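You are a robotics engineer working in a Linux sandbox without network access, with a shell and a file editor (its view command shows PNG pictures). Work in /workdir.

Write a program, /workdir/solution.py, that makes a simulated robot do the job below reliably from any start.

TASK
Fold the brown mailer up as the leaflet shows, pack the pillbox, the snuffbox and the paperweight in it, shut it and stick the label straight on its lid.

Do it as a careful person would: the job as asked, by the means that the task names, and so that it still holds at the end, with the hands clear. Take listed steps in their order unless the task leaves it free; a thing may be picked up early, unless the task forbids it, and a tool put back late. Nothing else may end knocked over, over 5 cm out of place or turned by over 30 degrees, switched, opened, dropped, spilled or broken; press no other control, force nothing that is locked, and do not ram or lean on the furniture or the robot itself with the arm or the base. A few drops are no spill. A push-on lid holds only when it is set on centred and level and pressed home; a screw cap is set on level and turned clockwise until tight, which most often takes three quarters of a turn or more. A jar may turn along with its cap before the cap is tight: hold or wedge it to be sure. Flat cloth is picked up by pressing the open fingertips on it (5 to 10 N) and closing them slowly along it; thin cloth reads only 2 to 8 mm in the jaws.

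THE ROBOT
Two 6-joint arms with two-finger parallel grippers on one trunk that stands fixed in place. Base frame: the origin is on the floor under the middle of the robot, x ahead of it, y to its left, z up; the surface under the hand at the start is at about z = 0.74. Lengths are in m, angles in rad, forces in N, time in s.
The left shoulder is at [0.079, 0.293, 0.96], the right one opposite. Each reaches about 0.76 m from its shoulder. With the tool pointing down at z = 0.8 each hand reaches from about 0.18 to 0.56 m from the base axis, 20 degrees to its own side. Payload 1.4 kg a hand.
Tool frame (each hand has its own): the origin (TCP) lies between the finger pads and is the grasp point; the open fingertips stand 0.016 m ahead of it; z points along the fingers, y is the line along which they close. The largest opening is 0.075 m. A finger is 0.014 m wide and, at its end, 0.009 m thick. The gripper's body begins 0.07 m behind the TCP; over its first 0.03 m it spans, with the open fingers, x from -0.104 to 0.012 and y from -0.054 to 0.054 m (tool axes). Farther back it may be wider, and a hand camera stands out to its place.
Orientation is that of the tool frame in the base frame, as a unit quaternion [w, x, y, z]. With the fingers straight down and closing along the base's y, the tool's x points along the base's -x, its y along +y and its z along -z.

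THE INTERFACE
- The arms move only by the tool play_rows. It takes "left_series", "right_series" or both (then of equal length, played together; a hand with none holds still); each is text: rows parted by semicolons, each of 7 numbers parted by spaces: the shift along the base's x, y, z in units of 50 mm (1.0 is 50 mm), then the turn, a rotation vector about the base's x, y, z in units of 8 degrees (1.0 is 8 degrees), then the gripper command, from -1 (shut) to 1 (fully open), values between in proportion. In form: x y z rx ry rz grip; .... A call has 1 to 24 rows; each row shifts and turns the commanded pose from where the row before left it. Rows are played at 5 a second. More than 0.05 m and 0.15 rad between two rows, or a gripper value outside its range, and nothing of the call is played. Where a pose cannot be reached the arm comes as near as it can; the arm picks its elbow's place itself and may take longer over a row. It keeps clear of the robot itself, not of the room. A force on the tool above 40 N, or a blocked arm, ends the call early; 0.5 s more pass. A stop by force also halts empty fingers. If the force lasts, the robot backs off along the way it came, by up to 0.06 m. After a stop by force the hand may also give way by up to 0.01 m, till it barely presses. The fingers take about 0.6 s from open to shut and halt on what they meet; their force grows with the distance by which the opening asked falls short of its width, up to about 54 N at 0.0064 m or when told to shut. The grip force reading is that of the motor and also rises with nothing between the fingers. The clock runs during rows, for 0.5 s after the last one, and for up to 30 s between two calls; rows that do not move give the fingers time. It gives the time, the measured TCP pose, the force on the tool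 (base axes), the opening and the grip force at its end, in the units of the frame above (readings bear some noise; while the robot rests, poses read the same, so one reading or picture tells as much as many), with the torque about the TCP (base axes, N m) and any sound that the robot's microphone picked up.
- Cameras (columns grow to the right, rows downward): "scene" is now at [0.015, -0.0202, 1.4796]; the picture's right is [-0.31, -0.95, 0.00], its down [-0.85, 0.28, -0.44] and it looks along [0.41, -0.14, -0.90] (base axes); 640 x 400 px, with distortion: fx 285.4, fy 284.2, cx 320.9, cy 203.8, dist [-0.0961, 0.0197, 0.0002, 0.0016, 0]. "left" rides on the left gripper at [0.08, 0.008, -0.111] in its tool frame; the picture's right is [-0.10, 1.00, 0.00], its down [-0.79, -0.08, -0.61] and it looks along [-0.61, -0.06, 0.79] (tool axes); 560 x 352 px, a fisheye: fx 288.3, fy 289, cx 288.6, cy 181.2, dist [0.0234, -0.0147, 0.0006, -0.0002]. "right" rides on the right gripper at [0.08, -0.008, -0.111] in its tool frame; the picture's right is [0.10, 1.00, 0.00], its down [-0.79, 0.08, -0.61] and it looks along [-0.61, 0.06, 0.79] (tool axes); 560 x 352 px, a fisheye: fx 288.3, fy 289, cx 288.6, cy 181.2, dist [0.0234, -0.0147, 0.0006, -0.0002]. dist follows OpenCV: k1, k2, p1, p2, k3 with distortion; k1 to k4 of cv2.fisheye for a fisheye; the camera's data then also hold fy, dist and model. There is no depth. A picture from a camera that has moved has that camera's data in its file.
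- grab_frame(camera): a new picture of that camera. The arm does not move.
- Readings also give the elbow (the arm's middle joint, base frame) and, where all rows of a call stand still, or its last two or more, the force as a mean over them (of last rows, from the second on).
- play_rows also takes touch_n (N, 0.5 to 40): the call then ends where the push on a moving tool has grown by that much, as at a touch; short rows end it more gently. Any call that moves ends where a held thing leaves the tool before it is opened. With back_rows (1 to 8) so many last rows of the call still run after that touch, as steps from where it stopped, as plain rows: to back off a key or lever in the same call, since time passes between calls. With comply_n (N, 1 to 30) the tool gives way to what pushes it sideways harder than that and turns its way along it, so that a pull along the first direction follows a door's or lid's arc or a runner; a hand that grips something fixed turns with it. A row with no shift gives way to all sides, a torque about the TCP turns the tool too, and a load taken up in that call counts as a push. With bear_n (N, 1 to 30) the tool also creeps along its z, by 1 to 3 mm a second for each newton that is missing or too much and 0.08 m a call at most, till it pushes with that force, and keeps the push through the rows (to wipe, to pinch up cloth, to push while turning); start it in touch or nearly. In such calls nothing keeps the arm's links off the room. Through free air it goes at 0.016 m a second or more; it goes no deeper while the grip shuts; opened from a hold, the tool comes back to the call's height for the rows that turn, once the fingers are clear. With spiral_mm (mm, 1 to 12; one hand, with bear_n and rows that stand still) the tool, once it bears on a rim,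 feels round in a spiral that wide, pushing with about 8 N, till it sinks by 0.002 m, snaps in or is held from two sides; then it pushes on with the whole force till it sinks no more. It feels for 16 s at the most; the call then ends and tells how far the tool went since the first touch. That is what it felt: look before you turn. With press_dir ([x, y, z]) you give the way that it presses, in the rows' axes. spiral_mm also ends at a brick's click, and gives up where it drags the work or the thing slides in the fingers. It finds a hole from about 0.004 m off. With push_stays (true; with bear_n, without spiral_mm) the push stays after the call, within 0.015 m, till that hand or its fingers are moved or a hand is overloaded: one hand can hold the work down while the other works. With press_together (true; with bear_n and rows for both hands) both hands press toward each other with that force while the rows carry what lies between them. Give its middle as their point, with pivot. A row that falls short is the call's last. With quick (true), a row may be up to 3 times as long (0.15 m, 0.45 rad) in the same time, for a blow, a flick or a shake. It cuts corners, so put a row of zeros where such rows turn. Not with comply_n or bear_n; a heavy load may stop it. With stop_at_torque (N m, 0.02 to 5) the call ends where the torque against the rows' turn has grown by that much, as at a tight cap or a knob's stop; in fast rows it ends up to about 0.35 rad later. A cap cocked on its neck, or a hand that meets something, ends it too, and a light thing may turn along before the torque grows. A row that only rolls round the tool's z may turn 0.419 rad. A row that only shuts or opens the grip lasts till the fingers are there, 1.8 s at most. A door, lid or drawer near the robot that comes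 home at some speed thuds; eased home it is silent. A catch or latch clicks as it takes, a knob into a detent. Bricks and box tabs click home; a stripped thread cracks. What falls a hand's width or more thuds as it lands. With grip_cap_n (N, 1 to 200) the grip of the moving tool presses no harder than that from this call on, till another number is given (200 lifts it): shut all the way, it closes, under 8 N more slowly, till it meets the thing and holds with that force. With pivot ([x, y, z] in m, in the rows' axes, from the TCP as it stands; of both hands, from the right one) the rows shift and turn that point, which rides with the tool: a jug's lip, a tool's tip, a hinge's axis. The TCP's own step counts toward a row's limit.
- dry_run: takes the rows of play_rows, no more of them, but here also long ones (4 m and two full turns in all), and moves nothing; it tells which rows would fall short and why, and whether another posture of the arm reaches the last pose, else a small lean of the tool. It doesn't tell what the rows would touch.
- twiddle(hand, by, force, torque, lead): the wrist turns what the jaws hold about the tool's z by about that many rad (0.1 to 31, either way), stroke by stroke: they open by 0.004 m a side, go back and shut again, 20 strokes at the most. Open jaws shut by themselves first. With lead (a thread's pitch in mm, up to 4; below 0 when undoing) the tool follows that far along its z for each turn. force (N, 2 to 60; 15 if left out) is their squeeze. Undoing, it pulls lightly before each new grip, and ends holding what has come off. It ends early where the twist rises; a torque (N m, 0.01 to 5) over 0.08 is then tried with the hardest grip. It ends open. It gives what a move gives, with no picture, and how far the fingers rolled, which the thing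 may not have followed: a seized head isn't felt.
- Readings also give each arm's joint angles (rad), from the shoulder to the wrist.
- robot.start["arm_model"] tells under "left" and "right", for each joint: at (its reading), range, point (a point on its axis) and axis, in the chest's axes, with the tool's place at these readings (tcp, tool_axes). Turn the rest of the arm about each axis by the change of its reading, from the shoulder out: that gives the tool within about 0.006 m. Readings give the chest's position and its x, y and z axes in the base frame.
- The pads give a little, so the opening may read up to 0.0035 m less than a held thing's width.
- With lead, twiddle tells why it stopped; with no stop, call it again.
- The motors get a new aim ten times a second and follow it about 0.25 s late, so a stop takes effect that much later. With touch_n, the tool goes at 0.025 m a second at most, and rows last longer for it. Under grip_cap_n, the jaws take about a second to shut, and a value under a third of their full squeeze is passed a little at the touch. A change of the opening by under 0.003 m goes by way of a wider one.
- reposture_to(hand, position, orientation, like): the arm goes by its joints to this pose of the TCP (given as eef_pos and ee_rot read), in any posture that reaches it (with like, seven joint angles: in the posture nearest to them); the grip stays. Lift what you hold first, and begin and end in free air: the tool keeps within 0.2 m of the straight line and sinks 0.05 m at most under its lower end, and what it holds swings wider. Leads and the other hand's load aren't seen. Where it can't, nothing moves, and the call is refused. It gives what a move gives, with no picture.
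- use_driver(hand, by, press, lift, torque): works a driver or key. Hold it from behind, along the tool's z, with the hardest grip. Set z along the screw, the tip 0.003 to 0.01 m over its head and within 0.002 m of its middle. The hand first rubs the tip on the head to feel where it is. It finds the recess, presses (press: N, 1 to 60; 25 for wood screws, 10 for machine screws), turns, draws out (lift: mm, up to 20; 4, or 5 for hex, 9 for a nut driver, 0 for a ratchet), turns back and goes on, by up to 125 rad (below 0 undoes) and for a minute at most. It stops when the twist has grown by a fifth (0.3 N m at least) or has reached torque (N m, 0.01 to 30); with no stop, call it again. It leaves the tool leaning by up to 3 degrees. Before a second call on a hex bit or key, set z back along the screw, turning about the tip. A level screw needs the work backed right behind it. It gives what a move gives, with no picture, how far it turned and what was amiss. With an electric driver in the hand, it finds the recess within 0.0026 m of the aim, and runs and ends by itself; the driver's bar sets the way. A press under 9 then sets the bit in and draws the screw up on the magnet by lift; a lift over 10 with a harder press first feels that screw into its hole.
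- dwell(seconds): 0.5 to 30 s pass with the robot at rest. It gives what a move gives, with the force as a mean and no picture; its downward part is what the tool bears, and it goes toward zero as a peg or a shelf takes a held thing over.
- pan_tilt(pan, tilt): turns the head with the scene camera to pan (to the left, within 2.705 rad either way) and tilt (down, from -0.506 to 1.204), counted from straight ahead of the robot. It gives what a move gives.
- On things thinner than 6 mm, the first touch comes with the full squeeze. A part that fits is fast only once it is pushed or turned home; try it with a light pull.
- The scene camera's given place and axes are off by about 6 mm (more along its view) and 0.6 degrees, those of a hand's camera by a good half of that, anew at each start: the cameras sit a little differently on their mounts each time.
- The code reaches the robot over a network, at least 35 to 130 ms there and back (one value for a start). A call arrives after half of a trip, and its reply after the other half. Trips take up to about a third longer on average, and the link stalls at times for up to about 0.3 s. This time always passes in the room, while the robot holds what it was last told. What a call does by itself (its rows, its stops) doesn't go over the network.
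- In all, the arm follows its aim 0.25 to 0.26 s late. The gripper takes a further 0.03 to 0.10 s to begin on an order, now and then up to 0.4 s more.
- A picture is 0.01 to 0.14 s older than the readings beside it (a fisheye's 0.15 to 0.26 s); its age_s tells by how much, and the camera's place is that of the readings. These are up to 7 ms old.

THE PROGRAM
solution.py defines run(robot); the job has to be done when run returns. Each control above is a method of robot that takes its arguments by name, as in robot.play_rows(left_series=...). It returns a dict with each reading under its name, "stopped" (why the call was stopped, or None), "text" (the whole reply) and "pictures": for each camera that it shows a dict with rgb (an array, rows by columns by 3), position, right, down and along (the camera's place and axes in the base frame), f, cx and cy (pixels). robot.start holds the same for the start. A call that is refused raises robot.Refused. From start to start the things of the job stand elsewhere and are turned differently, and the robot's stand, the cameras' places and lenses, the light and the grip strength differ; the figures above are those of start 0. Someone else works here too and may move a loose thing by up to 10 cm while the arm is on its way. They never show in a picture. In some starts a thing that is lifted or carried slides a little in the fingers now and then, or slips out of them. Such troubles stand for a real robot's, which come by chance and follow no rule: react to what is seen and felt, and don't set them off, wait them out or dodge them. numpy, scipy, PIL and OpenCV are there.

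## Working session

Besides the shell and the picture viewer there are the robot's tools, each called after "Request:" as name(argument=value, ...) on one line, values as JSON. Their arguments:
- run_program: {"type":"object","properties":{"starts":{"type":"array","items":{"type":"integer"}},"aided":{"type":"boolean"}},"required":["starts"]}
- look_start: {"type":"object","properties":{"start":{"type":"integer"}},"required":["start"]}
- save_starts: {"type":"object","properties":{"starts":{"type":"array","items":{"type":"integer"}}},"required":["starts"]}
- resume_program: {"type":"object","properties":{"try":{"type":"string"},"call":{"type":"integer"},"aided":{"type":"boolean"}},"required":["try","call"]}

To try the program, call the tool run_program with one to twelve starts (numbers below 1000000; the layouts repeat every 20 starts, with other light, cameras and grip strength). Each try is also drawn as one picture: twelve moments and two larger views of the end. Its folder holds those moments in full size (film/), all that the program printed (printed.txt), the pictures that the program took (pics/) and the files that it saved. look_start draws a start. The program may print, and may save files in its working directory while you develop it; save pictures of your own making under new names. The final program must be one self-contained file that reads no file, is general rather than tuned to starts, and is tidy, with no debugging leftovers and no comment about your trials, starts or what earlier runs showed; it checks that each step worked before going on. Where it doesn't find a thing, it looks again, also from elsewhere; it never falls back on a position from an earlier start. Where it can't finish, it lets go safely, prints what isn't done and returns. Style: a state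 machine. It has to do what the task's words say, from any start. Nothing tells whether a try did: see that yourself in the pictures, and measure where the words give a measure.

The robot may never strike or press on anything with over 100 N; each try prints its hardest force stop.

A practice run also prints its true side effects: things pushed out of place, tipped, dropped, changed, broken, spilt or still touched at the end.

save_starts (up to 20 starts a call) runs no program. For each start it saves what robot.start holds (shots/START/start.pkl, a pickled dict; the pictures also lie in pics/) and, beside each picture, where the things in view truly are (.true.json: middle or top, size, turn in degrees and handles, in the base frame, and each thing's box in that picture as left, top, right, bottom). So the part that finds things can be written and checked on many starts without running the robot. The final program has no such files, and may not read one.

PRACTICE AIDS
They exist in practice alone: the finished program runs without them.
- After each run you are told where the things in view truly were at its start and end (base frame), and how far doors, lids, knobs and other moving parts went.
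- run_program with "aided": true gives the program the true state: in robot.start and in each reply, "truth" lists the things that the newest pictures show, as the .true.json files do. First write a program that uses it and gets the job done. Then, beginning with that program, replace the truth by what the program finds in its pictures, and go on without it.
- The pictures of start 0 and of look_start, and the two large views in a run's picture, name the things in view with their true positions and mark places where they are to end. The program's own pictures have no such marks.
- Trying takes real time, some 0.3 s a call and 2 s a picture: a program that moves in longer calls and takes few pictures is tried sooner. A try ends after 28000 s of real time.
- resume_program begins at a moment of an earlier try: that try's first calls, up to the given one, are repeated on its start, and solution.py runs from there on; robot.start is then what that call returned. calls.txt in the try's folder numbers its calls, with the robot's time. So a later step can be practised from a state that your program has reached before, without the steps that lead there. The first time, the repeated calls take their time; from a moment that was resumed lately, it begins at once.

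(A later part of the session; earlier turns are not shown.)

Request:
run_program(starts=[21,29,32,23,31,35,30,39], aided=true)

```text
start 21: the program ran to its end; ended at 912 s after 506 calls; force stops 0; side effects: none; picture: runs/086_start21/film.png
truly, at the start (base frame, m): brown mailer middle [0.332, 0.015, 0.741], turned -101.0 degrees; pillbox middle [0.419, 0.37, 0.751], turned -180.0 degrees; brown mailer inside top [0.336, 0.014, 0.743], turned -101.0 degrees; snuffbox middle [0.407, 0.28, 0.751], turned 41.0 degrees; paperweight middle [0.547, 0.294, 0.751], turned 164.0 degrees; label middle [0.478, -0.236, 0.815], turned -115.0 degrees; brown mailer front wall middle [0.254, 0.03, 0.741], turned to 0.0 degrees (shut 90.0, open 0.0); brown mailer right front ear middle [0.234, -0.086, 0.741], turned to -0.0 degrees (shut 90.0, open 0.0); brown mailer right outer wall middle [0.308, -0.109, 0.741], turned to -0.0 degrees (shut 90.0, open 0.0); brown mailer right wall top middle [0.303, -0.139, 0.741], turned to -0.0 degrees (shut 90.0, open 0.0); brown mailer back wall middle [0.41, 0.0, 0.741], turned to -0.0 degrees (shut 90.0, open 0.0); brown mailer right back ear middle [0.386, -0.115, 0.741], turned to 0.0 degrees (shut 90.0, open 0.0); brown mailer right inner wall middle [0.297, -0.169, 0.741], turned to 0.0 degrees (shut 90.0, open 0.0); brown mailer left front ear middle [0.277, 0.145, 0.741], turned to -0.0 degrees (shut 90.0, open 0.0); brown mailer left outer wall middle [0.355, 0.139, 0.741], turned to -0.0 degrees (shut 90.0, open 0.0); brown mailer left back ear middle [0.43, 0.116, 0.741], turned to 0.0 degrees (shut 90.0, open 0.0)
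truly, at the end (base frame, m): brown mailer middle [0.342, 0.07, 0.741], turned -109.0 degrees; label middle [0.478, -0.236, 0.815], turned -115.0 degrees; brown mailer right wall top middle [0.311, -0.02, 0.797], turned to 81.9 degrees (shut 90.0, open 0.0); brown mailer left wall top middle [0.372, 0.161, 0.797], turned to 82.5 degrees (shut 90.0, open 0.0); brown mailer left lid wing middle [0.367, 0.154, 0.785], turned to 88.6 degrees (shut 90.0, open 0.0); brown mailer right lid wing middle [0.311, -0.012, 0.785], turned to 88.6 degrees (shut 90.0, open 0.0); brown mailer right outer wall middle [0.31, -0.023, 0.769], turned to 89.5 degrees (shut 90.0, open 0.0); brown mailer left outer wall middle [0.373, 0.164, 0.769], turned to 89.5 degrees (shut 90.0, open 0.0); brown mailer left inner wall middle [0.371, 0.157, 0.771], turned to 96.7 degrees (shut 90.0, open 0.0); brown mailer tuck flap middle [0.295, 0.086, 0.789], turned to 97.5 degrees (shut 90.0, open 0.0); brown mailer lid middle [0.342, 0.07, 0.805], turned to 79.1 degrees (shut 90.0, open 0.0); brown mailer front wall middle [0.291, 0.087, 0.769], turned to 86.9 degrees (shut 90.0, open 0.0); label feeder middle [0.519, -0.256, 0.777], turned -115.0 degrees
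truly, parts that move: brown mailer front wall turns from 90 (shut) to 0 (open) degrees: 0 at the start, 0 to 146 on the way, 86.9 at the end; brown mailer right front ear turns from 90 (shut) to 0 (open) degrees: -0 at the start, -21.6 to 144.1 on the way, 89.4 at the end; brown mailer right outer wall turns from 90 (shut) to 0 (open) degrees: -0 at the start, -0 to 90.6 on the way, 89.5 at the end; brown mailer right wall top turns from 90 (shut) to 0 (open) degrees: -0 at the start, -0.5 to 96.4 on the way, 81.9 at the end; brown mailer back wall turns from 90 (shut) to 0 (open) degrees: -0 at the start, -0 to 149.9 on the way, 91.4 at the end; brown mailer right back ear turns from 90 (shut) to 0 (open) degrees: 0 at the start, -40.8 to 146.1 on the way, 89.4 at the end; brown mailer right inner wall turns from 90 (shut) to 0 (open) degrees: 0 at the start, 0 to 109.5 on the way, 97.2 at the end; brown mailer left front ear turns from 90 (shut) to 0 (open) degrees: -0 at the start, -21.6 to 153.1 on the way, 89.4 at the end
FAILURE shut_lid could not shut the lid
end at shut_lid t=911 real=1527 cpu=42 F=87 B=91 lid=79 tuck=98 LFe=89 LBe=89 Lw=89 Lo=90 Lt=82 Li=97 RFe=89 RBe=89 Rw=89 Ro=90 Rt=82 Ri=97 | (341.6 70.3 -18.6)
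repeats {'clear the table': 3, 'roll in the right wall': 5, 'roll in the left wall': 3, 'shut the lid': 4}

start 29: the program ran to its end; ended at 924 s after 507 calls; force stops 0; side effects: none; picture: runs/086_start29/film.png
truly, at the start (base frame, m): brown mailer middle [0.344, 0.06, 0.741], turned -75.0 degrees; pillbox middle [0.632, 0.274, 0.751], turned 78.0 degrees; brown mailer inside top [0.348, 0.061, 0.743], turned -75.0 degrees; snuffbox middle [0.359, 0.376, 0.751], turned 16.0 degrees; paperweight middle [0.433, 0.281, 0.751], turned -127.0 degrees; label middle [0.403, -0.24, 0.815], turned -123.0 degrees; brown mailer left inner wall middle [0.296, 0.241, 0.741], turned to -0.0 degrees (shut 90.0, open 0.0); brown mailer left wall top middle [0.304, 0.212, 0.741], turned to -0.0 degrees (shut 90.0, open 0.0); label feeder middle [0.442, -0.264, 0.777], turned -123.0 degrees; brown mailer left back ear middle [0.389, 0.193, 0.741], turned to 0.0 degrees (shut 90.0, open 0.0); brown mailer left outer wall middle [0.312, 0.182, 0.741], turned to -0.0 degrees (shut 90.0, open 0.0); brown mailer left lid wing middle [0.469, 0.203, 0.741], turned to 0.0 degrees (shut 90.0, open 0.0); brown mailer left front ear middle [0.239, 0.154, 0.741], turned to -0.0 degrees (shut 90.0, open 0.0); brown mailer back wall middle [0.421, 0.08, 0.741], turned to -0.0 degrees (shut 90.0, open 0.0); brown mailer lid middle [0.495, 0.1, 0.741], turned to -0.0 degrees (shut 90.0, open 0.0); brown mailer right inner wall middle [0.392, -0.121, 0.741], turned to 0.0 degrees (shut 90.0, open 0.0)
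truly, at the end (base frame, m): brown mailer middle [0.437, 0.049, 0.741], turned -79.0 degrees; pillbox middle [0.453, 0.001, 0.754], turned 117.0 degrees; brown mailer inside top [0.441, 0.05, 0.743], turned -79.0 degrees; snuffbox middle [0.418, 0.049, 0.754], turned 100.0 degrees; paperweight middle [0.43, 0.105, 0.754], turned -117.0 degrees; label middle [0.403, -0.24, 0.815], turned -123.0 degrees; brown mailer left lid wing middle [0.417, 0.135, 0.808], turned to 87.9 degrees (shut 90.0, open 0.0); brown mailer tuck flap middle [0.381, 0.038, 0.849], turned to 37.8 degrees (shut 90.0, open 0.0); brown mailer left wall top middle [0.419, 0.143, 0.797], turned to 80.4 degrees (shut 90.0, open 0.0); brown mailer right lid wing middle [0.451, -0.037, 0.808], turned to 87.9 degrees (shut 90.0, open 0.0); brown mailer right wall top middle [0.455, -0.044, 0.797], turned to 76.3 degrees (shut 90.0, open 0.0); brown mailer left outer wall middle [0.418, 0.146, 0.769], turned to 89.6 degrees (shut 90.0, open 0.0); brown mailer left inner wall middle [0.419, 0.139, 0.771], turned to 98.7 degrees (shut 90.0, open 0.0); brown mailer lid middle [0.445, 0.051, 0.824], turned to 55.3 degrees (shut 90.0, open 0.0); brown mailer right outer wall middle [0.456, -0.047, 0.769], turned to 89.7 degrees (shut 90.0, open 0.0); brown mailer front wall middle [0.387, 0.04, 0.769], turned to 91.4 degrees (shut 90.0, open 0.0)
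truly, parts that move: brown mailer left inner wall turns from 90 (shut) to 0 (open) degrees: -0 at the start, -0 to 110.1 on the way, 98.7 at the end; brown mailer left wall top turns from 90 (shut) to 0 (open) degrees: -0 at the start, -0.9 to 92.7 on the way, 80.4 at the end; brown mailer left back ear turns from 90 (shut) to 0 (open) degrees: 0 at the start, -41.4 to 151 on the way, 89.5 at the end; brown mailer left outer wall turns from 90 (shut) to 0 (open) degrees: -0 at the start, -0.1 to 90.5 on the way, 89.6 at the end; brown mailer left lid wing turns from 90 (shut) to 0 (open) degrees: 0 at the start, -0.9 to 144 on the way, 87.9 at the end; brown mailer left front ear turns from 90 (shut) to 0 (open) degrees: -0 at the start, -25.2 to 151.1 on the way, 89.4 at the end; brown mailer back wall turns from 90 (shut) to 0 (open) degrees: -0 at the start, -0 to 144.8 on the way, 91.4 at the end; brown mailer lid turns from 90 (shut) to 0 (open) degrees: -0 at the start, -0 to 85.9 on the way, 55.3 at the end
FAILURE shut_lid the right hand cannot reach [0.5 0.  0.9]
end at shut_lid t=923 real=1615 cpu=43 F=91 B=91 lid=55 tuck=38 LFe=89 LBe=90 Lw=88 Lo=90 Lt=80 Li=99 RFe=90 RBe=90 Rw=88 Ro=90 Rt=76 Ri=103 | (436.9 49.4 11.0)
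repeats {'clear the table': 3, 'push the mailer away': 2, 'lift the front wall': 2, 'roll in the right wall': 5, 'roll in the left wall': 3, 'shut the lid': 2}

start 32: the program ran to its end; ended at 940 s after 527 calls; force stops 0; side effects: none; picture: runs/086_start32/film.png
truly, at the start (base frame, m): brown mailer middle [0.285, 0.063, 0.741], turned -117.0 degrees; pillbox middle [0.279, 0.43, 0.751], turned 85.0 degrees; brown mailer inside top [0.289, 0.061, 0.743], turned -117.0 degrees; snuffbox middle [0.295, 0.307, 0.751], turned -13.0 degrees; paperweight middle [0.383, 0.391, 0.751], turned -144.0 degrees; label middle [0.251, -0.25, 0.815], turned -125.0 degrees; brown mailer right outer wall middle [0.228, -0.049, 0.741], turned to -0.0 degrees (shut 90.0, open 0.0); brown mailer back wall middle [0.356, 0.027, 0.741], turned to -0.0 degrees (shut 90.0, open 0.0); brown mailer right back ear middle [0.301, -0.076, 0.741], turned to 0.0 degrees (shut 90.0, open 0.0); brown mailer right wall top middle [0.214, -0.076, 0.741], turned to -0.0 degrees (shut 90.0, open 0.0); brown mailer front wall middle [0.215, 0.099, 0.741], turned to 0.0 degrees (shut 90.0, open 0.0); brown mailer right front ear middle [0.163, -0.006, 0.741], turned to -0.0 degrees (shut 90.0, open 0.0); brown mailer right inner wall middle [0.2, -0.103, 0.741], turned to 0.0 degrees (shut 90.0, open 0.0); brown mailer right lid wing middle [0.376, -0.103, 0.741], turned to 0.0 degrees (shut 90.0, open 0.0); brown mailer lid middle [0.425, -0.008, 0.741], turned to -0.0 degrees (shut 90.0, open 0.0); brown mailer left inner wall middle [0.37, 0.23, 0.741], turned to -0.0 degrees (shut 90.0, open 0.0)
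truly, at the end (base frame, m): brown mailer middle [0.33, 0.072, 0.741], turned -116.0 degrees; pillbox middle [0.333, 0.014, 0.754], turned 144.0 degrees; brown mailer inside top [0.333, 0.07, 0.743], turned -116.0 degrees; snuffbox middle [0.327, 0.071, 0.754], turned -114.0 degrees; paperweight middle [0.366, 0.106, 0.754], turned -167.0 degrees; label middle [0.251, -0.25, 0.815], turned -125.0 degrees; brown mailer tuck flap middle [0.289, 0.092, 0.87], turned to -33.2 degrees (shut 90.0, open 0.0); brown mailer left lid wing middle [0.365, 0.153, 0.806], turned to 87.9 degrees (shut 90.0, open 0.0); brown mailer right lid wing middle [0.289, -0.005, 0.806], turned to 87.9 degrees (shut 90.0, open 0.0); brown mailer left wall top middle [0.371, 0.158, 0.797], turned to 83.7 degrees (shut 90.0, open 0.0); brown mailer right wall top middle [0.289, -0.014, 0.797], turned to 82.8 degrees (shut 90.0, open 0.0); brown mailer lid middle [0.337, 0.069, 0.822], turned to 57.4 degrees (shut 90.0, open 0.0); brown mailer left outer wall middle [0.373, 0.161, 0.769], turned to 89.5 degrees (shut 90.0, open 0.0); brown mailer left inner wall middle [0.369, 0.155, 0.771], turned to 95.5 degrees (shut 90.0, open 0.0); brown mailer right outer wall middle [0.287, -0.017, 0.769], turned to 89.5 degrees (shut 90.0, open 0.0); brown mailer right inner wall middle [0.29, -0.01, 0.771], turned to 96.4 degrees (shut 90.0, open 0.0)
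truly, parts that move: brown mailer right outer wall turns from 90 (shut) to 0 (open) degrees: -0 at the start, -0 to 90.5 on the way, 89.5 at the end; brown mailer back wall turns from 90 (shut) to 0 (open) degrees: -0 at the start, -0 to 149.9 on the way, 91.4 at the end; brown mailer right back ear turns from 90 (shut) to 0 (open) degrees: 0 at the start, -41.5 to 146.3 on the way, 89.5 at the end; brown mailer right wall top turns from 90 (shut) to 0 (open) degrees: -0 at the start, -0.5 to 91.5 on the way, 82.8 at the end; brown mailer front wall turns from 90 (shut) to 0 (open) degrees: 0 at the start, 0 to 147.3 on the way, 88.5 at the end; brown mailer right front ear turns from 90 (shut) to 0 (open) degrees: -0 at the start, -25.2 to 137.5 on the way, 89.4 at the end; brown mailer right inner wall turns from 90 (shut) to 0 (open) degrees: 0 at the start, 0 to 111.1 on the way, 96.4 at the end; brown mailer right lid wing turns from 90 (shut) to 0 (open) degrees: 0 at the start, -0.7 to 143.2 on the way, 87.9 at the end
FAILURE shut_lid could not shut the lid
end at shut_lid t=939 real=1564 cpu=42 F=88 B=91 lid=57 tuck=-33 LFe=89 LBe=90 Lw=88 Lo=90 Lt=84 Li=96 RFe=89 RBe=90 Rw=88 Ro=90 Rt=83 Ri=96 | (329.9 72.1 -25.6)
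repeats {'clear the table': 3, 'push the mailer away': 2, 'lift the front wall': 2, 'roll in the right wall': 4, 'roll in the left wall': 3, 'shut the lid': 4}

start 23: the program ran to its end; ended at 914 s after 500 calls; force stops 0; side effects: none; picture: runs/086_start23/film.png
truly, at the start (base frame, m): brown mailer middle [0.41, -0.106, 0.741], turned -65.0 degrees; pillbox middle [0.456, 0.249, 0.751], turned -122.0 degrees; brown mailer inside top [0.414, -0.104, 0.743], turned -65.0 degrees; snuffbox middle [0.718, 0.213, 0.751], turned 43.0 degrees; paperweight middle [0.605, 0.156, 0.751], turned -146.0 degrees; label middle [0.408, -0.481, 0.815], turned -69.0 degrees; label feeder middle [0.451, -0.465, 0.777], turned -69.0 degrees; brown mailer right front ear middle [0.388, -0.245, 0.741], turned to -0.0 degrees (shut 90.0, open 0.0); brown mailer right inner wall middle [0.488, -0.276, 0.741], turned to 0.0 degrees (shut 90.0, open 0.0); brown mailer right wall top middle [0.475, -0.249, 0.741], turned to -0.0 degrees (shut 90.0, open 0.0); brown mailer right outer wall middle [0.463, -0.221, 0.741], turned to -0.0 degrees (shut 90.0, open 0.0); brown mailer front wall middle [0.338, -0.139, 0.741], turned to 0.0 degrees (shut 90.0, open 0.0); brown mailer left inner wall middle [0.332, 0.064, 0.741], turned to -0.0 degrees (shut 90.0, open 0.0)
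truly, at the end (base frame, m): brown mailer middle [0.342, 0.028, 0.741], turned -109.0 degrees; snuffbox middle [0.336, 0.029, 0.754], turned 72.0 degrees; paperweight middle [0.374, 0.073, 0.754], turned -145.0 degrees; label middle [0.408, -0.481, 0.815], turned -69.0 degrees; brown mailer right lid wing middle [0.312, -0.054, 0.809], turned to 87.8 degrees (shut 90.0, open 0.0); brown mailer left lid wing middle [0.368, 0.112, 0.809], turned to 87.8 degrees (shut 90.0, open 0.0); brown mailer right wall top middle [0.312, -0.062, 0.797], turned to 80.9 degrees (shut 90.0, open 0.0); brown mailer tuck flap middle [0.295, 0.044, 0.839], turned to 74.1 degrees (shut 90.0, open 0.0); brown mailer left wall top middle [0.373, 0.119, 0.797], turned to 80.8 degrees (shut 90.0, open 0.0); brown mailer right outer wall middle [0.311, -0.065, 0.769], turned to 89.6 degrees (shut 90.0, open 0.0); brown mailer left outer wall middle [0.374, 0.122, 0.769], turned to 89.6 degrees (shut 90.0, open 0.0); brown mailer lid middle [0.351, 0.025, 0.825], turned to 53.4 degrees (shut 90.0, open 0.0); brown mailer front wall middle [0.294, 0.045, 0.769], turned to 91.4 degrees (shut 90.0, open 0.0); label feeder middle [0.451, -0.465, 0.777], turned -69.0 degrees
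truly, parts that move: brown mailer right front ear turns from 90 (shut) to 0 (open) degrees: -0 at the start, -23.6 to 151.8 on the way, 89.4 at the end; brown mailer right inner wall turns from 90 (shut) to 0 (open) degrees: 0 at the start, 0 to 110.9 on the way, 98.2 at the end; brown mailer right wall top turns from 90 (shut) to 0 (open) degrees: -0 at the start, -0.4 to 98.2 on the way, 80.9 at the end; brown mailer right outer wall turns from 90 (shut) to 0 (open) degrees: -0 at the start, -0 to 90.5 on the way, 89.6 at the end; brown mailer front wall turns from 90 (shut) to 0 (open) degrees: 0 at the start, 0 to 146.7 on the way, 91.4 at the end; brown mailer left inner wall turns from 90 (shut) to 0 (open) degrees: -0 at the start, -0 to 108.9 on the way, 98.4 at the end; brown mailer right back ear turns from 90 (shut) to 0 (open) degrees: 0 at the start, -52.8 to 155.2 on the way, 89.5 at the end; brown mailer left front ear turns from 90 (shut) to 0 (open) degrees: -0 at the start, -23.6 to 155.4 on the way, 89.4 at the end
FAILURE shut_lid could not shut the lid
end at shut_lid t=914 real=1611 cpu=45 F=91 B=91 lid=53 tuck=74 LFe=89 LBe=89 Lw=88 Lo=90 Lt=81 Li=98 RFe=89 RBe=90 Rw=88 Ro=90 Rt=81 Ri=98 | (342.3 28.4 -18.6)
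repeats {'clear the table': 3, 'slide the blank into place': 2, 'roll in the right wall': 4, 'roll in the left wall': 3, 'shut the lid': 4}

start 31: the program ran to its end; ended at 924 s after 514 calls; force stops 0; side effects: none; picture: runs/086_start31/film.png
truly, at the start (base frame, m): brown mailer middle [0.383, -0.094, 0.741], turned -122.0 degrees; pillbox middle [0.321, 0.127, 0.751], turned -168.0 degrees; brown mailer inside top [0.386, -0.096, 0.743], turned -122.0 degrees; snuffbox middle [0.396, 0.172, 0.751], turned 95.0 degrees; paperweight middle [0.553, 0.097, 0.751], turned 103.0 degrees; label middle [0.454, -0.501, 0.815], turned -68.0 degrees; brown mailer left front ear middle [0.379, 0.047, 0.741], turned to -0.0 degrees (shut 90.0, open 0.0); brown mailer right front ear middle [0.255, -0.152, 0.741], turned to -0.0 degrees (shut 90.0, open 0.0); brown mailer right outer wall middle [0.316, -0.201, 0.741], turned to -0.0 degrees (shut 90.0, open 0.0); brown mailer front wall middle [0.316, -0.052, 0.741], turned to 0.0 degrees (shut 90.0, open 0.0); brown mailer right wall top middle [0.299, -0.227, 0.741], turned to -0.0 degrees (shut 90.0, open 0.0); brown mailer left wall top middle [0.466, 0.039, 0.741], turned to -0.0 degrees (shut 90.0, open 0.0); brown mailer left outer wall middle [0.45, 0.013, 0.741], turned to -0.0 degrees (shut 90.0, open 0.0); brown mailer left inner wall middle [0.482, 0.064, 0.741], turned to -0.0 degrees (shut 90.0, open 0.0); brown mailer right inner wall middle [0.283, -0.252, 0.741], turned to 0.0 degrees (shut 90.0, open 0.0); brown mailer right back ear middle [0.386, -0.234, 0.741], turned to 0.0 degrees (shut 90.0, open 0.0)
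truly, at the end (base frame, m): brown mailer middle [0.311, 0.015, 0.741], turned -116.0 degrees; pillbox middle [0.311, -0.039, 0.754], turned -168.0 degrees; brown mailer inside top [0.315, 0.013, 0.743], turned -116.0 degrees; snuffbox middle [0.304, 0.015, 0.754], turned 64.0 degrees; paperweight middle [0.349, 0.054, 0.754], turned 76.0 degrees; label middle [0.454, -0.501, 0.815], turned -68.0 degrees; brown mailer tuck flap middle [0.273, 0.033, 0.871], turned to -40.8 degrees (shut 90.0, open 0.0); brown mailer right lid wing middle [0.27, -0.063, 0.805], turned to 87.9 degrees (shut 90.0, open 0.0); brown mailer right wall top middle [0.27, -0.071, 0.797], turned to 81.6 degrees (shut 90.0, open 0.0); brown mailer left lid wing middle [0.346, 0.095, 0.805], turned to 87.9 degrees (shut 90.0, open 0.0); brown mailer left wall top middle [0.352, 0.101, 0.796], turned to 93.4 degrees (shut 90.0, open 0.0); brown mailer left front ear middle [0.324, 0.114, 0.77], turned to 89.4 degrees (shut 90.0, open 0.0); brown mailer right outer wall middle [0.269, -0.074, 0.769], turned to 89.5 degrees (shut 90.0, open 0.0); brown mailer right inner wall middle [0.272, -0.068, 0.771], turned to 97.5 degrees (shut 90.0, open 0.0); brown mailer right front ear middle [0.242, -0.057, 0.77], turned to 89.4 degrees (shut 90.0, open 0.0); brown mailer left outer wall middle [0.354, 0.104, 0.769], turned to 89.5 degrees (shut 90.0, open 0.0)
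truly, parts that move: brown mailer left front ear turns from 90 (shut) to 0 (open) degrees: -0 at the start, -27.2 to 157.2 on the way, 89.4 at the end; brown mailer right front ear turns from 90 (shut) to 0 (open) degrees: -0 at the start, -27.2 to 150.8 on the way, 89.4 at the end; brown mailer right outer wall turns from 90 (shut) to 0 (open) degrees: -0 at the start, -0 to 90.6 on the way, 89.5 at the end; brown mailer front wall turns from 90 (shut) to 0 (open) degrees: 0 at the start, 0 to 147.9 on the way, 84.3 at the end; brown mailer right wall top turns from 90 (shut) to 0 (open) degrees: -0 at the start, -0.5 to 99.4 on the way, 81.6 at the end; brown mailer left wall top turns from 90 (shut) to 0 (open) degrees: -0 at the start, -0.9 to 99.2 on the way, 93.4 at the end; brown mailer left outer wall turns from 90 (shut) to 0 (open) degrees: -0 at the start, -0.1 to 90.5 on the way, 89.5 at the end; brown mailer left inner wall turns from 90 (shut) to 0 (open) degrees: -0 at the start, -0 to 110.6 on the way, 85.5 at the end
FAILURE shut_lid could not shut the lid
end at shut_lid t=923 real=1539 cpu=42 F=84 B=91 lid=57 tuck=-41 LFe=89 LBe=89 Lw=88 Lo=90 Lt=93 Li=86 RFe=89 RBe=90 Rw=88 Ro=90 Rt=82 Ri=98 | (311.2 14.9 -25.5)
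repeats {'clear the table': 3, 'slide the blank into place': 2, 'roll in the right wall': 4, 'roll in the left wall': 3, 'pack the paperweight': 2, 'shut the lid': 4}

start 35: the program ran to its end; ended at 888 s after 504 calls; force stops 1, the hardest at 40 N; side effects: none; picture: runs/086_start35/film.png
truly, at the start (base frame, m): brown mailer middle [0.38, -0.159, 0.741], turned -89.0 degrees; pillbox middle [0.337, 0.266, 0.751], turned -116.0 degrees; brown mailer inside top [0.384, -0.159, 0.743], turned -89.0 degrees; snuffbox middle [0.332, 0.126, 0.751], turned -69.0 degrees; paperweight middle [0.482, 0.071, 0.751], turned 167.0 degrees; label middle [0.494, -0.409, 0.815], turned -79.0 degrees; brown mailer front wall middle [0.302, -0.161, 0.741], turned to 0.0 degrees (shut 90.0, open 0.0); brown mailer right front ear middle [0.305, -0.278, 0.741], turned to -0.0 degrees (shut 90.0, open 0.0); brown mailer left front ear middle [0.3, -0.043, 0.741], turned to -0.0 degrees (shut 90.0, open 0.0); brown mailer right outer wall middle [0.383, -0.285, 0.741], turned to -0.0 degrees (shut 90.0, open 0.0); brown mailer left outer wall middle [0.378, -0.033, 0.741], turned to -0.0 degrees (shut 90.0, open 0.0); brown mailer right wall top middle [0.384, -0.316, 0.741], turned to -0.0 degrees (shut 90.0, open 0.0); brown mailer back wall middle [0.46, -0.157, 0.741], turned to -0.0 degrees (shut 90.0, open 0.0); brown mailer left wall top middle [0.377, -0.002, 0.741], turned to -0.0 degrees (shut 90.0, open 0.0); brown mailer right inner wall middle [0.384, -0.346, 0.741], turned to 0.0 degrees (shut 90.0, open 0.0); brown mailer right back ear middle [0.461, -0.275, 0.741], turned to 0.0 degrees (shut 90.0, open 0.0)
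truly, at the end (base frame, m): brown mailer middle [0.247, 0.021, 0.741], turned -99.0 degrees; pillbox middle [0.265, -0.041, 0.754], turned -87.0 degrees; brown mailer inside top [0.251, 0.02, 0.743], turned -99.0 degrees; snuffbox middle [0.254, 0.016, 0.754], turned -102.0 degrees; paperweight middle [0.283, 0.06, 0.754], turned -170.0 degrees; label middle [0.494, -0.409, 0.815], turned -79.0 degrees; brown mailer left lid wing middle [0.274, 0.107, 0.836], turned to 83.7 degrees (shut 90.0, open 0.0); brown mailer tuck flap middle [0.24, 0.022, 0.878], turned to 96.3 degrees (shut 90.0, open 0.0); brown mailer left wall top middle [0.262, 0.115, 0.797], turned to 82.3 degrees (shut 90.0, open 0.0); brown mailer lid middle [0.279, 0.016, 0.843], turned to 20.3 degrees (shut 90.0, open 0.0); brown mailer left outer wall middle [0.262, 0.118, 0.769], turned to 89.5 degrees (shut 90.0, open 0.0); brown mailer left inner wall middle [0.261, 0.111, 0.771], turned to 96.9 degrees (shut 90.0, open 0.0); brown mailer left front ear middle [0.232, 0.119, 0.768], turned to 89.4 degrees (shut 90.0, open 0.0); brown mailer right lid wing middle [0.247, -0.07, 0.836], turned to 83.1 degrees (shut 90.0, open 0.0); brown mailer back wall middle [0.298, 0.013, 0.769], turned to 91.3 degrees (shut 90.0, open 0.0); brown mailer front wall middle [0.196, 0.029, 0.769], turned to 88.4 degrees (shut 90.0, open 0.0)
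truly, parts that move: brown mailer front wall turns from 90 (shut) to 0 (open) degrees: 0 at the start, 0 to 146.3 on the way, 88.4 at the end; brown mailer right front ear turns from 90 (shut) to 0 (open) degrees: -0 at the start, -22.4 to 153.1 on the way, 89.4 at the end; brown mailer left front ear turns from 90 (shut) to 0 (open) degrees: -0 at the start, -22.4 to 152.1 on the way, 89.4 at the end; brown mailer right outer wall turns from 90 (shut) to 0 (open) degrees: -0 at the start, -0 to 90.6 on the way, 89.5 at the end; brown mailer left outer wall turns from 90 (shut) to 0 (open) degrees: -0 at the start, -0.1 to 90.5 on the way, 89.5 at the end; brown mailer right wall top turns from 90 (shut) to 0 (open) degrees: -0 at the start, -0.5 to 99.4 on the way, 85 at the end; brown mailer back wall turns from 90 (shut) to 0 (open) degrees: -0 at the start, -0 to 153.1 on the way, 91.3 at the end; brown mailer left wall top turns from 90 (shut) to 0 (open) degrees: -0 at the start, -0.8 to 99.3 on the way, 82.3 at the end
FAILURE shut_lid could not shut the lid
end at shut_lid t=887 real=1600 cpu=40 F=88 B=91 lid=20 tuck=96 LFe=89 LBe=89 Lw=84 Lo=90 Lt=82 Li=97 RFe=89 RBe=89 Rw=83 Ro=90 Rt=85 Ri=94 | (247.3 20.8 -8.7)
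repeats {'clear the table': 3, 'slide the blank into place': 2, 'roll in the right wall': 4, 'roll in the left wall': 3, 'shut the lid': 4}

start 30: the program ran to its end; ended at 944 s after 516 calls; force stops 0; side effects: none; picture: runs/086_start30/film.png
truly, at the start (base frame, m): brown mailer middle [0.324, -0.1, 0.741], turned -68.0 degrees; pillbox middle [0.289, 0.154, 0.751], turned 179.0 degrees; brown mailer inside top [0.327, -0.099, 0.743], turned -68.0 degrees; snuffbox middle [0.391, 0.14, 0.751], turned 11.0 degrees; paperweight middle [0.469, 0.112, 0.751], turned 85.0 degrees; label middle [0.309, -0.46, 0.815], turned -80.0 degrees; brown mailer left inner wall middle [0.255, 0.073, 0.741], turned to -0.0 degrees (shut 90.0, open 0.0); brown mailer left back ear middle [0.352, 0.037, 0.741], turned to 0.0 degrees (shut 90.0, open 0.0); brown mailer left wall top middle [0.266, 0.045, 0.741], turned to -0.0 degrees (shut 90.0, open 0.0); brown mailer left outer wall middle [0.277, 0.017, 0.741], turned to -0.0 degrees (shut 90.0, open 0.0); brown mailer left lid wing middle [0.43, 0.057, 0.741], turned to 0.0 degrees (shut 90.0, open 0.0); brown mailer left front ear middle [0.208, -0.02, 0.741], turned to -0.0 degrees (shut 90.0, open 0.0); brown mailer right front ear middle [0.295, -0.238, 0.741], turned to -0.0 degrees (shut 90.0, open 0.0); brown mailer right outer wall middle [0.37, -0.217, 0.741], turned to -0.0 degrees (shut 90.0, open 0.0); brown mailer right wall top middle [0.382, -0.246, 0.741], turned to -0.0 degrees (shut 90.0, open 0.0); brown mailer right inner wall middle [0.393, -0.274, 0.741], turned to 0.0 degrees (shut 90.0, open 0.0)
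truly, at the end (base frame, m): brown mailer middle [0.41, -0.006, 0.741], turned -63.0 degrees; pillbox middle [0.442, -0.045, 0.754], turned -83.0 degrees; label middle [0.425, -0.026, 0.809], turned -63.0 degrees; label feeder middle [0.353, -0.452, 0.777], turned -80.0 degrees; brown mailer left wall top middle [0.366, 0.079, 0.797], turned to 86.0 degrees (shut 90.0, open 0.0); brown mailer left lid wing middle [0.367, 0.07, 0.788], turned to 88.5 degrees (shut 90.0, open 0.0); brown mailer left outer wall middle [0.365, 0.082, 0.769], turned to 89.5 degrees (shut 90.0, open 0.0); brown mailer right wall top middle [0.453, -0.091, 0.797], turned to 84.0 degrees (shut 90.0, open 0.0); brown mailer right lid wing middle [0.446, -0.086, 0.788], turned to 88.5 degrees (shut 90.0, open 0.0); brown mailer right outer wall middle [0.455, -0.094, 0.769], turned to 89.5 degrees (shut 90.0, open 0.0); brown mailer tuck flap middle [0.367, -0.028, 0.794], turned to 100.3 degrees (shut 90.0, open 0.0); brown mailer front wall middle [0.363, -0.03, 0.769], turned to 89.0 degrees (shut 90.0, open 0.0)
truly, parts that move: brown mailer left inner wall turns from 90 (shut) to 0 (open) degrees: -0 at the start, -0 to 110.4 on the way, 93.3 at the end; brown mailer left back ear turns from 90 (shut) to 0 (open) degrees: 0 at the start, -51 to 149.8 on the way, 89.4 at the end; brown mailer left wall top turns from 90 (shut) to 0 (open) degrees: -0 at the start, -0.7 to 99.5 on the way, 86 at the end; brown mailer left outer wall turns from 90 (shut) to 0 (open) degrees: -0 at the start, -0.1 to 90.6 on the way, 89.5 at the end; brown mailer left lid wing turns from 90 (shut) to 0 (open) degrees: 0 at the start, 0 to 145.5 on the way, 88.5 at the end; brown mailer left front ear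 turns from 90 (shut) to 0 (open) degrees: -0 at the start, -27.7 to 150 on the way, 89.4 at the end; brown mailer right front ear turns from 90 (shut) to 0 (open) degrees: -0 at the start, -27.7 to 154 on the way, 89.4 at the end; brown mailer right outer wall turns from 90 (shut) to 0 (open) degrees: -0 at the start, -0 to 90.5 on the way, 89.5 at the end
end at None t=943 real=1583 cpu=48 F=89 B=91 lid=76 tuck=100 LFe=89 LBe=89 Lw=88 Lo=90 Lt=86 Li=93 RFe=89 RBe=89 Rw=88 Ro=90 Rt=84 Ri=95 | (409.8 -6.0 27.1)
repeats {'clear the table': 3, 'slide the blank into place': 2, 'roll in the right wall': 4, 'roll in the left wall': 3}

start 39: the program ran to its end; ended at 908 s after 484 calls; force stops 0; side effects: none; picture: runs/086_start39/film.png
truly, at the start (base frame, m): brown mailer middle [0.318, -0.082, 0.741], turned -81.0 degrees; pillbox middle [0.286, 0.268, 0.751], turned -89.0 degrees; brown mailer inside top [0.322, -0.081, 0.743], turned -81.0 degrees; snuffbox middle [0.509, 0.176, 0.751], turned -7.0 degrees; paperweight middle [0.353, 0.28, 0.751], turned 43.0 degrees; label middle [0.326, -0.406, 0.815], turned -80.0 degrees; brown mailer right outer wall middle [0.337, -0.206, 0.741], turned to -0.0 degrees (shut 90.0, open 0.0); brown mailer front wall middle [0.24, -0.094, 0.741], turned to 0.0 degrees (shut 90.0, open 0.0); brown mailer right front ear middle [0.259, -0.21, 0.741], turned to -0.0 degrees (shut 90.0, open 0.0); brown mailer back wall middle [0.396, -0.07, 0.741], turned to -0.0 degrees (shut 90.0, open 0.0); brown mailer right wall top middle [0.342, -0.237, 0.741], turned to -0.0 degrees (shut 90.0, open 0.0); brown mailer right back ear middle [0.413, -0.186, 0.741], turned to 0.0 degrees (shut 90.0,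 open 0.0); brown mailer right inner wall middle [0.347, -0.267, 0.741], turned to 0.0 degrees (shut 90.0, open 0.0); brown mailer left outer wall middle [0.299, 0.043, 0.741], turned to -0.0 degrees (shut 90.0, open 0.0); brown mailer lid middle [0.473, -0.058, 0.741], turned to -0.0 degrees (shut 90.0, open 0.0); brown mailer left front ear middle [0.223, 0.022, 0.741], turned to -0.0 degrees (shut 90.0, open 0.0)
truly, at the end (base frame, m): brown mailer middle [0.338, 0.018, 0.741], turned -103.0 degrees; brown mailer inside top [0.342, 0.017, 0.743], turned -103.0 degrees; snuffbox middle [0.337, 0.015, 0.754], turned 71.0 degrees; paperweight middle [0.361, 0.06, 0.754], turned 28.0 degrees; label middle [0.326, -0.406, 0.815], turned -80.0 degrees; brown mailer left lid wing middle [0.356, 0.104, 0.809], turned to 87.8 degrees (shut 90.0, open 0.0); brown mailer right lid wing middle [0.315, -0.067, 0.809], turned to 87.8 degrees (shut 90.0, open 0.0); brown mailer left wall top middle [0.36, 0.11, 0.796], turned to 93.6 degrees (shut 90.0, open 0.0); brown mailer right wall top middle [0.316, -0.075, 0.797], turned to 83.2 degrees (shut 90.0, open 0.0); brown mailer tuck flap middle [0.29, 0.029, 0.839], turned to 74.0 degrees (shut 90.0, open 0.0); brown mailer left outer wall middle [0.361, 0.114, 0.769], turned to 89.5 degrees (shut 90.0, open 0.0); brown mailer right outer wall middle [0.316, -0.078, 0.769], turned to 89.5 degrees (shut 90.0, open 0.0); brown mailer lid middle [0.347, 0.016, 0.825], turned to 53.5 degrees (shut 90.0, open 0.0); brown mailer right inner wall middle [0.317, -0.071, 0.771], turned to 96.0 degrees (shut 90.0, open 0.0); brown mailer front wall middle [0.289, 0.029, 0.769], turned to 91.4 degrees (shut 90.0, open 0.0); label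 feeder middle [0.371, -0.398, 0.777], turned -80.0 degrees
truly, parts that move: brown mailer right outer wall turns from 90 (shut) to 0 (open) degrees: -0 at the start, -0 to 90.6 on the way, 89.5 at the end; brown mailer front wall turns from 90 (shut) to 0 (open) degrees: 0 at the start, 0 to 146.3 on the way, 91.4 at the end; brown mailer right front ear turns from 90 (shut) to 0 (open) degrees: -0 at the start, -22.5 to 149.5 on the way, 89.4 at the end; brown mailer back wall turns from 90 (shut) to 0 (open) degrees: -0 at the start, -0 to 152.7 on the way, 91.4 at the end; brown mailer right wall top turns from 90 (shut) to 0 (open) degrees: -0 at the start, -0.4 to 98.4 on the way, 83.2 at the end; brown mailer right back ear turns from 90 (shut) to 0 (open) degrees: 0 at the start, -52.3 to 153.8 on the way, 89.5 at the end; brown mailer right inner wall turns from 90 (shut) to 0 (open) degrees: 0 at the start, -0.4 to 109.7 on the way, 96 at the end; brown mailer left outer wall turns from 90 (shut) to 0 (open) degrees: -0 at the start, -0 to 90.5 on the way, 89.5 at the end
FAILURE shut_lid could not shut the lid
end at shut_lid t=907 real=1581 cpu=42 F=91 B=91 lid=54 tuck=74 LFe=89 LBe=89 Lw=88 Lo=90 Lt=94 Li=86 RFe=89 RBe=90 Rw=88 Ro=90 Rt=83 Ri=96 | (338.2 17.8 -13.3)
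repeats {'clear the table': 3, 'roll in the right wall': 4, 'roll in the left wall': 3, 'shut the lid': 4}
```

```bash
cd /workdir
for n in 21 29 32 23 31 35 30 39; do echo "-- $n"; grep "shut_lid:\|stopped" runs/086_start$n/log.txt | awk '/shut_lid:4/{c++} c==1' | cut -c3-150 | sed 's/shut_lid//; s/stopped in row \([0-9]*\).*/STOP row \1/'; done; tail -1 runs/086_start30/log.txt; sed -n 130,143p /tmp/top.txt
```

```text
-- 21
462 :4  r[ 61   8 186] d[ 2 -3 -5] g58 | F=89 B=85 lid=3 tuck=50 Lw=84 Rw=82 | (387.2 52.9 1.0)
463 :5  r[  7  10 128] d[ 7 -5  3] g36 | F=89 B=91 lid=22 tuck=106 Lw=84 Rw=82 | (386.8 52.9 0.9)
 [call 464] STOP row 5
467 :6  r[ 16   7 125] d[ 8 -2  0] g17 | F=89 B=91 lid=16 tuck=151 Lw=84 Rw=82 | (380.8 54.9 0.2)
467 :6  r[ 16   7 125] d[ 8 -2  0] g17 | F=89 B=91 lid=16 tuck=151 Lw=84 Rw=82 | (380.8 54.9 0.2)
469 :8  r[  2   7 112] d[-5 -2  2] g29 | F=89 B=91 lid=23 tuck=140 Lw=84 Rw=82 | (378.1 54.6 -0.1)
470 :9  r[-23   8  73] d[-4 -3  0] g34 | F=89 B=91 lid=62 tuck=136 Lw=88 Rw=88 | (377.3 54.4 -0.3)
471 :14  r[-38   8  58] d[-6 -3  1] g44 | F=89 B=91 lid=91 tuck=90 Lw=89 Rw=89 | (377.0 54.1 -0.5)
473 :16  r[-42   7 118] d[-3 -2  1] g45 | F=89 B=91 lid=76 tuck=100 Lw=88 Rw=88 | (377.0 54.1 -0.5)
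-- 29
494 :4  r[ 64   5 178] d[-1  0  3] g58 | F=89 B=82 lid=13 tuck=38 Lw=84 Rw=82 | (388.0 43.6 0.6)
495 :5  r[ -3  16 108] d[ 17 -11  23] g36 | F=89 B=90 lid=56 tuck=48 Lw=88 Rw=88 | (410.9 40.3 6.1)
496 :6  r[  4  16 104] d[ 20 -11  21] g17 | F=89 B=91 lid=62 tuck=41 Lw=88 Rw=88 | (427.1 42.8 11.0)
498 :8  r[-6 16 97] d[  3 -11  17] g29 | F=89 B=91 lid=64 tuck=40 Lw=88 Rw=88 | (427.2 43.2 10.7)
499 :9  r[-37  20  50] d[ 10 -15  23] g30 | F=89 B=91 lid=84 tuck=38 Lw=89 Rw=89 | (428.8 43.7 10.9)
500 :14  r[-45  19  53] d[  1 -14   6] g45 | F=91 B=91 lid=86 tuck=51 Lw=89 Rw=89 | (432.2 44.9 12.2)
502 :16  r[-40   7 117] d[-5 -2  2] g45 | F=91 B=91 lid=55 tuck=38 Lw=88 Rw=88 | (436.8 49.4 10.9)
-- 32
477 :4  r[ 61   6 183] d[ 2 -1 -2] g58 | F=89 B=84 tuck=46 Lw=85 Rw=83 | (396.3 35.3 0.4)
478 :5  r[ 24  16 121] d[-11 -11  10] g37 | F=89 B=90 lid=-4 tuck=45 Lw=85 Rw=83 | (384.9 36.9 -1.7)
 [call 479] STOP row 5
482 :6  r[ 34  14 130] d[-10  -9  -5] g17 | F=89 B=90 lid=-3 tuck=28 Lw=85 Rw=83 | (380.2 37.4 -1.4)
482 :6  r[ 34  14 130] d[-10  -9  -5] g17 | F=89 B=90 lid=-3 tuck=28 Lw=85 Rw=83 | (380.2 37.4 -1.4)
484 :8  r[ 11  12 121] d[-13  -7  -7] g31 | F=89 B=90 lid=8 tuck=39 Lw=85 Rw=83 | (380.6 38.9 -1.3)
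485 :9  r[-12   1  95] d[-15   4 -22] g31 | F=89 B=91 lid=41 tuck=38 Lw=87 Rw=87 | (392.0 49.7 -0.6)
486 :13  r[-16   0  92] d[-12   5 -18] g31 | F=89 B=91 lid=42 tuck=38 Lw=87 Rw=87 | (392.0 49.7 -0.6)
487 :13  r[-16   2  90] d[-11   3 -16] g32 | F=89 B=91 lid=42 tuck=37 Lw=87 Rw=87 | (392.0 49.7 -0.6)
488 :13  r[-17   2  89] d[-10   3 -16] g32 | F=89 B=91 lid=43 tuck=37 Lw=87 Rw=87 | (392.0 49.7 -0.6)
 [call 489] STOP row 7
492 :14  r[-28  -1  63] d[-17   6  -4] g45 | F=89 B=91 lid=84 tuck=-71 Lw=89 Rw=89 | (408.1 57.2 2.3)
492 :14  r[-28  -1  63] d[-17   6  -4] g45 | F=89 B=91 lid=84 tuck=-71 Lw=89 Rw=89 | (408.1 57.2 2.3)
494 :16  r[-44   6 117] d[ 0 -1  2] g45 | F=89 B=91 lid=56 tuck=-36 Lw=88 Rw=88 | (407.0 56.2 2.2)
-- 23
453 :4  r[ 63   9 185] d[ 0 -4 -4] g58 | F=88 B=83 lid=4 tuck=54 Lw=84 Rw=85 | (399.3 2.8 1.5)
454 :5  r[ 11  10 125] d[ 3 -5  6] g36 | F=88 B=91 lid=19 tuck=118 Lw=84 Rw=85 | (399.0 2.8 1.3)
 [call 455] STOP row 5
458 :6  r[ 25   8 123] d[-1 -3  2] g17 | F=88 B=91 lid=10 tuck=156 Lw=84 Rw=85 | (395.1 3.6 0.5)
458 :6  r[ 25   8 123] d[-1 -3  2] g17 | F=88 B=91 lid=10 tuck=156 Lw=84 Rw=85 | (395.1 3.6 0.5)
460 :8  r[  7  10 113] d[-10  -5   2] g30 | F=88 B=91 lid=17 tuck=145 Lw=84 Rw=85 | (389.2 3.9 -0.8)
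461 :9  r[-10   7  86] d[-17  -2 -13] g31 | F=88 B=91 lid=39 tuck=144 Lw=87 Rw=87 | (387.6 4.3 -1.6)
462 :13  r[-13   8  83] d[-14  -3 -10] g31 | F=88 B=91 lid=41 tuck=143 Lw=87 Rw=87 | (387.2 4.3 -1.4)
463 :13  r[-27  12  64] d[ 0 -7  9] g31 | F=88 B=91 lid=68 tuck=145 Lw=88 Rw=88 | (386.0 2.0 -1.4)
464 :14  r[-23  -1  79] d[-21   6 -20] g47 | F=88 B=91 lid=61 tuck=121 Lw=88 Rw=88 | (394.1 12.9 -0.0)
466 :16  r[-39   5 122] d[-5  0 -3] g45 | F=88 B=91 lid=46 tuck=92 Lw=88 Rw=88 | (394.1 13.2 -0.0)
-- 31
463 :4  r[ 63   5 182] d[ 0  0 -1] g58 | F=90 B=83 tuck=47 Lw=83 Rw=84 | (387.9 -0.7 1.8)
464 :5  r[ 30  13 122] d[-16  -8   9] g36 | F=90 B=89 lid=-4 tuck=48 Lw=83 Rw=84 | (378.2 -1.1 1.1)
 [call 465] STOP row 5
468 :6  r[ 37  11 133] d[-13  -6  -8] g17 | F=90 B=89 lid=-1 tuck=27 Lw=83 Rw=84 | (375.7 -0.6 0.8)
468 :6  r[ 37  11 133] d[-13  -6  -8] g17 | F=90 B=89 lid=-1 tuck=27 Lw=83 Rw=84 | (375.7 -0.6 0.8)
470 :8  r[ 14   9 125] d[-17  -4 -11] g30 | F=90 B=90 lid=8 tuck=39 Lw=83 Rw=84 | (375.7 -0.1 0.8)
471 :9  r[ -2   1 107] d[-25   4 -34] g31 | F=90 B=91 lid=31 tuck=51 Lw=84 Rw=84 | (381.9 7.7 0.2)
472 :13  r[-10   1  93] d[-17   4 -20] g31 | F=90 B=91 lid=44 tuck=36 Lw=87 Rw=88 | (390.0 9.2 1.2)
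 [call 473] STOP row 1
475 :13 STOP r[  7  -5 118] d[-1  1 -2] g31 | F=90 B=91 lid=30 tuck=45 Lw=83 Rw=84 | (390.0 11.7 0.8)
 [call 476] STOP row 6
478 :13 STOP r[-19  -2  84] d[-1  1 -2] g30 | F=87 B=91 lid=62 tuck=-2 Lw=88 Rw=88 | (397.0 11.2 2.4)
479 :14  r[-27   1  61] d[-17   4  -2] g46 | F=87 B=91 lid=88 tuck=-80 Lw=89 Rw=89 | (396.2 10.6 2.6)
481 :16  r[-44   5 120] d[ 0  0 -1] g45 | F=87 B=91 lid=54 tuck=-44 Lw=88 Rw=88 | (395.0 10.2 2.4)
-- 35
444 :4  r[ 61   8 186] d[ 2 -3 -5] g58 | F=88 B=84 lid=2 tuck=54 Lw=84 Rw=83 | (393.9 1.6 0.6)
445 :5  r[ 11   7 125] d[ 2 -2  6] g40 | F=88 B=91 lid=17 tuck=117 Lw=84 Rw=83 | (393.9 1.6 0.6)
446 :6  r[ 21   7 119] d[ 3 -2  6] g17 | F=88 B=91 lid=11 tuck=159 Lw=84 Rw=83 | (385.6 2.3 -0.4)
448 :8  r[  8   7 112] d[-11  -2   3] g29 | F=88 B=91 lid=17 tuck=145 Lw=84 Rw=83 | (385.3 2.3 -0.3)
449 :9  r[-14   5  84] d[-13   0 -11] g31 | F=88 B=91 lid=38 tuck=144 Lw=87 Rw=87 | (376.0 3.6 -1.8)
 [call 450] STOP row 1
453 :13  r[-17   6  80] d[-11  -1  -7] g30 | F=88 B=91 lid=37 tuck=146 Lw=87 Rw=87 | (369.7 4.2 -4.0)
453 :13  r[-17   6  80] d[-11  -1  -7] g30 | F=88 B=91 lid=37 tuck=146 Lw=87 Rw=87 | (369.7 4.2 -4.0)
 [call 454] STOP row 1
456 :13 STOP r[-12   3  84] d[0 0 0] g30 | F=88 B=91 lid=32 tuck=148 Lw=86 Rw=84 | (363.9 6.7 -3.9)
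 [call 457] STOP row 4
459 :13 STOP r[-12   2  86] d[-1  0 -1] g30 | F=88 B=91 lid=31 tuck=151 Lw=85 Rw=84 | (360.9 8.3 -5.0)
 [call 460] STOP row 9
463 :14  r[ 4  3 86] d[-49   2 -27] g48 | F=88 B=91 lid=6 tuck=102 Lw=84 Rw=83 | (377.9 9.6 -2.7) t1
463 :14  r[ 4  3 86] d[-49   2 -27] g48 | F=88 B=91 lid=6 tuck=102 Lw=84 Rw=83 | (377.9 9.6 -2.7) t1
465 :16  r[-50  12 108] d[ 6 -7 11] g48 | F=88 B=91 lid=-2 tuck=103 Lw=84 Rw=83 | (304.5 -2.7 -0.4) t9
-- 30
465 :4  r[ 65   7 182] d[-2 -2 -2] g59 | F=89 B=87 lid=2 tuck=47 Lw=85 Rw=84 | (394.0 -1.6 -0.6)
466 :5  r[ 10   9 128] d[ 4 -4  3] g35 | F=89 B=91 lid=19 tuck=116 Lw=85 Rw=84 | (393.7 -1.6 -0.9)
467 :6  r[ 20   9 122] d[ 4 -4  3] g17 | F=89 B=91 lid=13 tuck=155 Lw=85 Rw=84 | (390.2 -2.0 -1.5)
469 :8  r[  8   9 114] d[-11  -4   0] g29 | F=89 B=91 lid=19 tuck=141 Lw=85 Rw=84 | (390.1 -2.0 -1.6)
470 :9  r[-22   9  73] d[-5 -4  0] g29 | F=89 B=91 lid=64 tuck=141 Lw=88 Rw=88 | (389.1 -2.1 -1.9)
471 :14  r[-37   9  59] d[-8 -4  1] g45 | F=89 B=91 lid=91 tuck=91 Lw=89 Rw=89 | (388.0 -2.1 -2.0)
473 :16  r[-41   9 118] d[-3 -4  1] g45 | F=89 B=91 lid=89 tuck=91 Lw=89 Rw=89 | (388.0 -2.1 -2.0)
-- 39
438 :4  r[ 61   9 185] d[ 2 -4 -4] g59 | F=86 B=84 lid=4 tuck=54 Lw=83 Rw=84 | (394.9 -4.0 4.7)
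439 :5  r[  7  10 125] d[ 7 -5  6] g36 | F=86 B=91 lid=21 tuck=116 Lw=83 Rw=84 | (394.0 -4.0 4.8)
 [call 440] STOP row 5
443 :6  r[ 18   8 122] d[ 6 -3  2] g17 | F=86 B=91 lid=12 tuck=156 Lw=83 Rw=84 | (388.0 -3.0 3.0)
443 :6  r[ 18   8 122] d[ 6 -3  2] g17 | F=86 B=91 lid=12 tuck=156 Lw=83 Rw=84 | (388.0 -3.0 3.0)
445 :8  r[  3   8 112] d[-6 -3  3] g33 | F=86 B=91 lid=18 tuck=141 Lw=83 Rw=84 | (385.1 -3.0 2.9)
446 :9  r[-14   6  84] d[-14  -1 -11] g31 | F=86 B=91 lid=42 tuck=145 Lw=87 Rw=87 | (384.0 -2.8 2.0)
447 :13  r[-16   6  82] d[-11  -1  -8] g31 | F=86 B=91 lid=42 tuck=144 Lw=87 Rw=87 | (384.0 -2.8 2.0)
448 :13  r[-31  12  64] d[ 4 -7  9] g31 | F=86 B=91 lid=68 tuck=144 Lw=88 Rw=88 | (381.0 -6.2 2.5)
449 :14  r[-24   5  79] d[-20   0 -19] g48 | F=86 B=91 lid=69 tuck=120 Lw=88 Rw=88 | (385.3 -2.3 4.5) t8
451 :16  r[-41   5 121] d[-4  0 -2] g46 | F=86 B=91 lid=46 tuck=92 Lw=88 Rw=88 | (388.0 3.2 3.2)
spent {'play_rows': (362, 1142), 'pan_tilt': (3, 4), 'grab_frame': (131, 240), 'dwell': (18, 141), 'reposture_to': (2, 6)}
    5 root       0 -20       0      0      0 I   0.0   0.0   0:00.00 kworker/R+
17:25:36
%Cpu(s): 11.9 us,  0.0 sy,  0.0 ni, 85.7 id,  0.0 wa,  0.0 hi,  2.4 si,  0.0 st 
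MiB Mem :   3987.3 total,   2863.1 free,   1035.5 used,    313.2 buff/cache     
MiB Swap:      0.0 total,      0.0 free,      0.0 used.   2951.8 avail Mem 

  PID USER      PR  NI    VIRT    RES    SHR S  %CPU  %MEM     TIME+ COMMAND
 1898 agent     20   0  485140 135640  58956 R   9.8   3.3   0:25.76 python3.13
    1 root      10 -10   77740  21556  10048 S   4.9   0.5   0:20.11 process_a+
 1995 agent     20   0    8484   5628   3376 R   4.9   0.1   0:00.01 top
    2 root      20   0       0      0      0 S   0.0   0.0   0:00.00 kthreadd
    3 root      20   0       0      0      0 S   0.0   0.0   0:00.00 pool_work+
    4 root       0 -20       0      0      0 I   0.0   0.0   0:00.00 kworker/R+
    5 root       0 -20       0      0      0 I   0.0   0.0   0:00.00 kworker/R+
```

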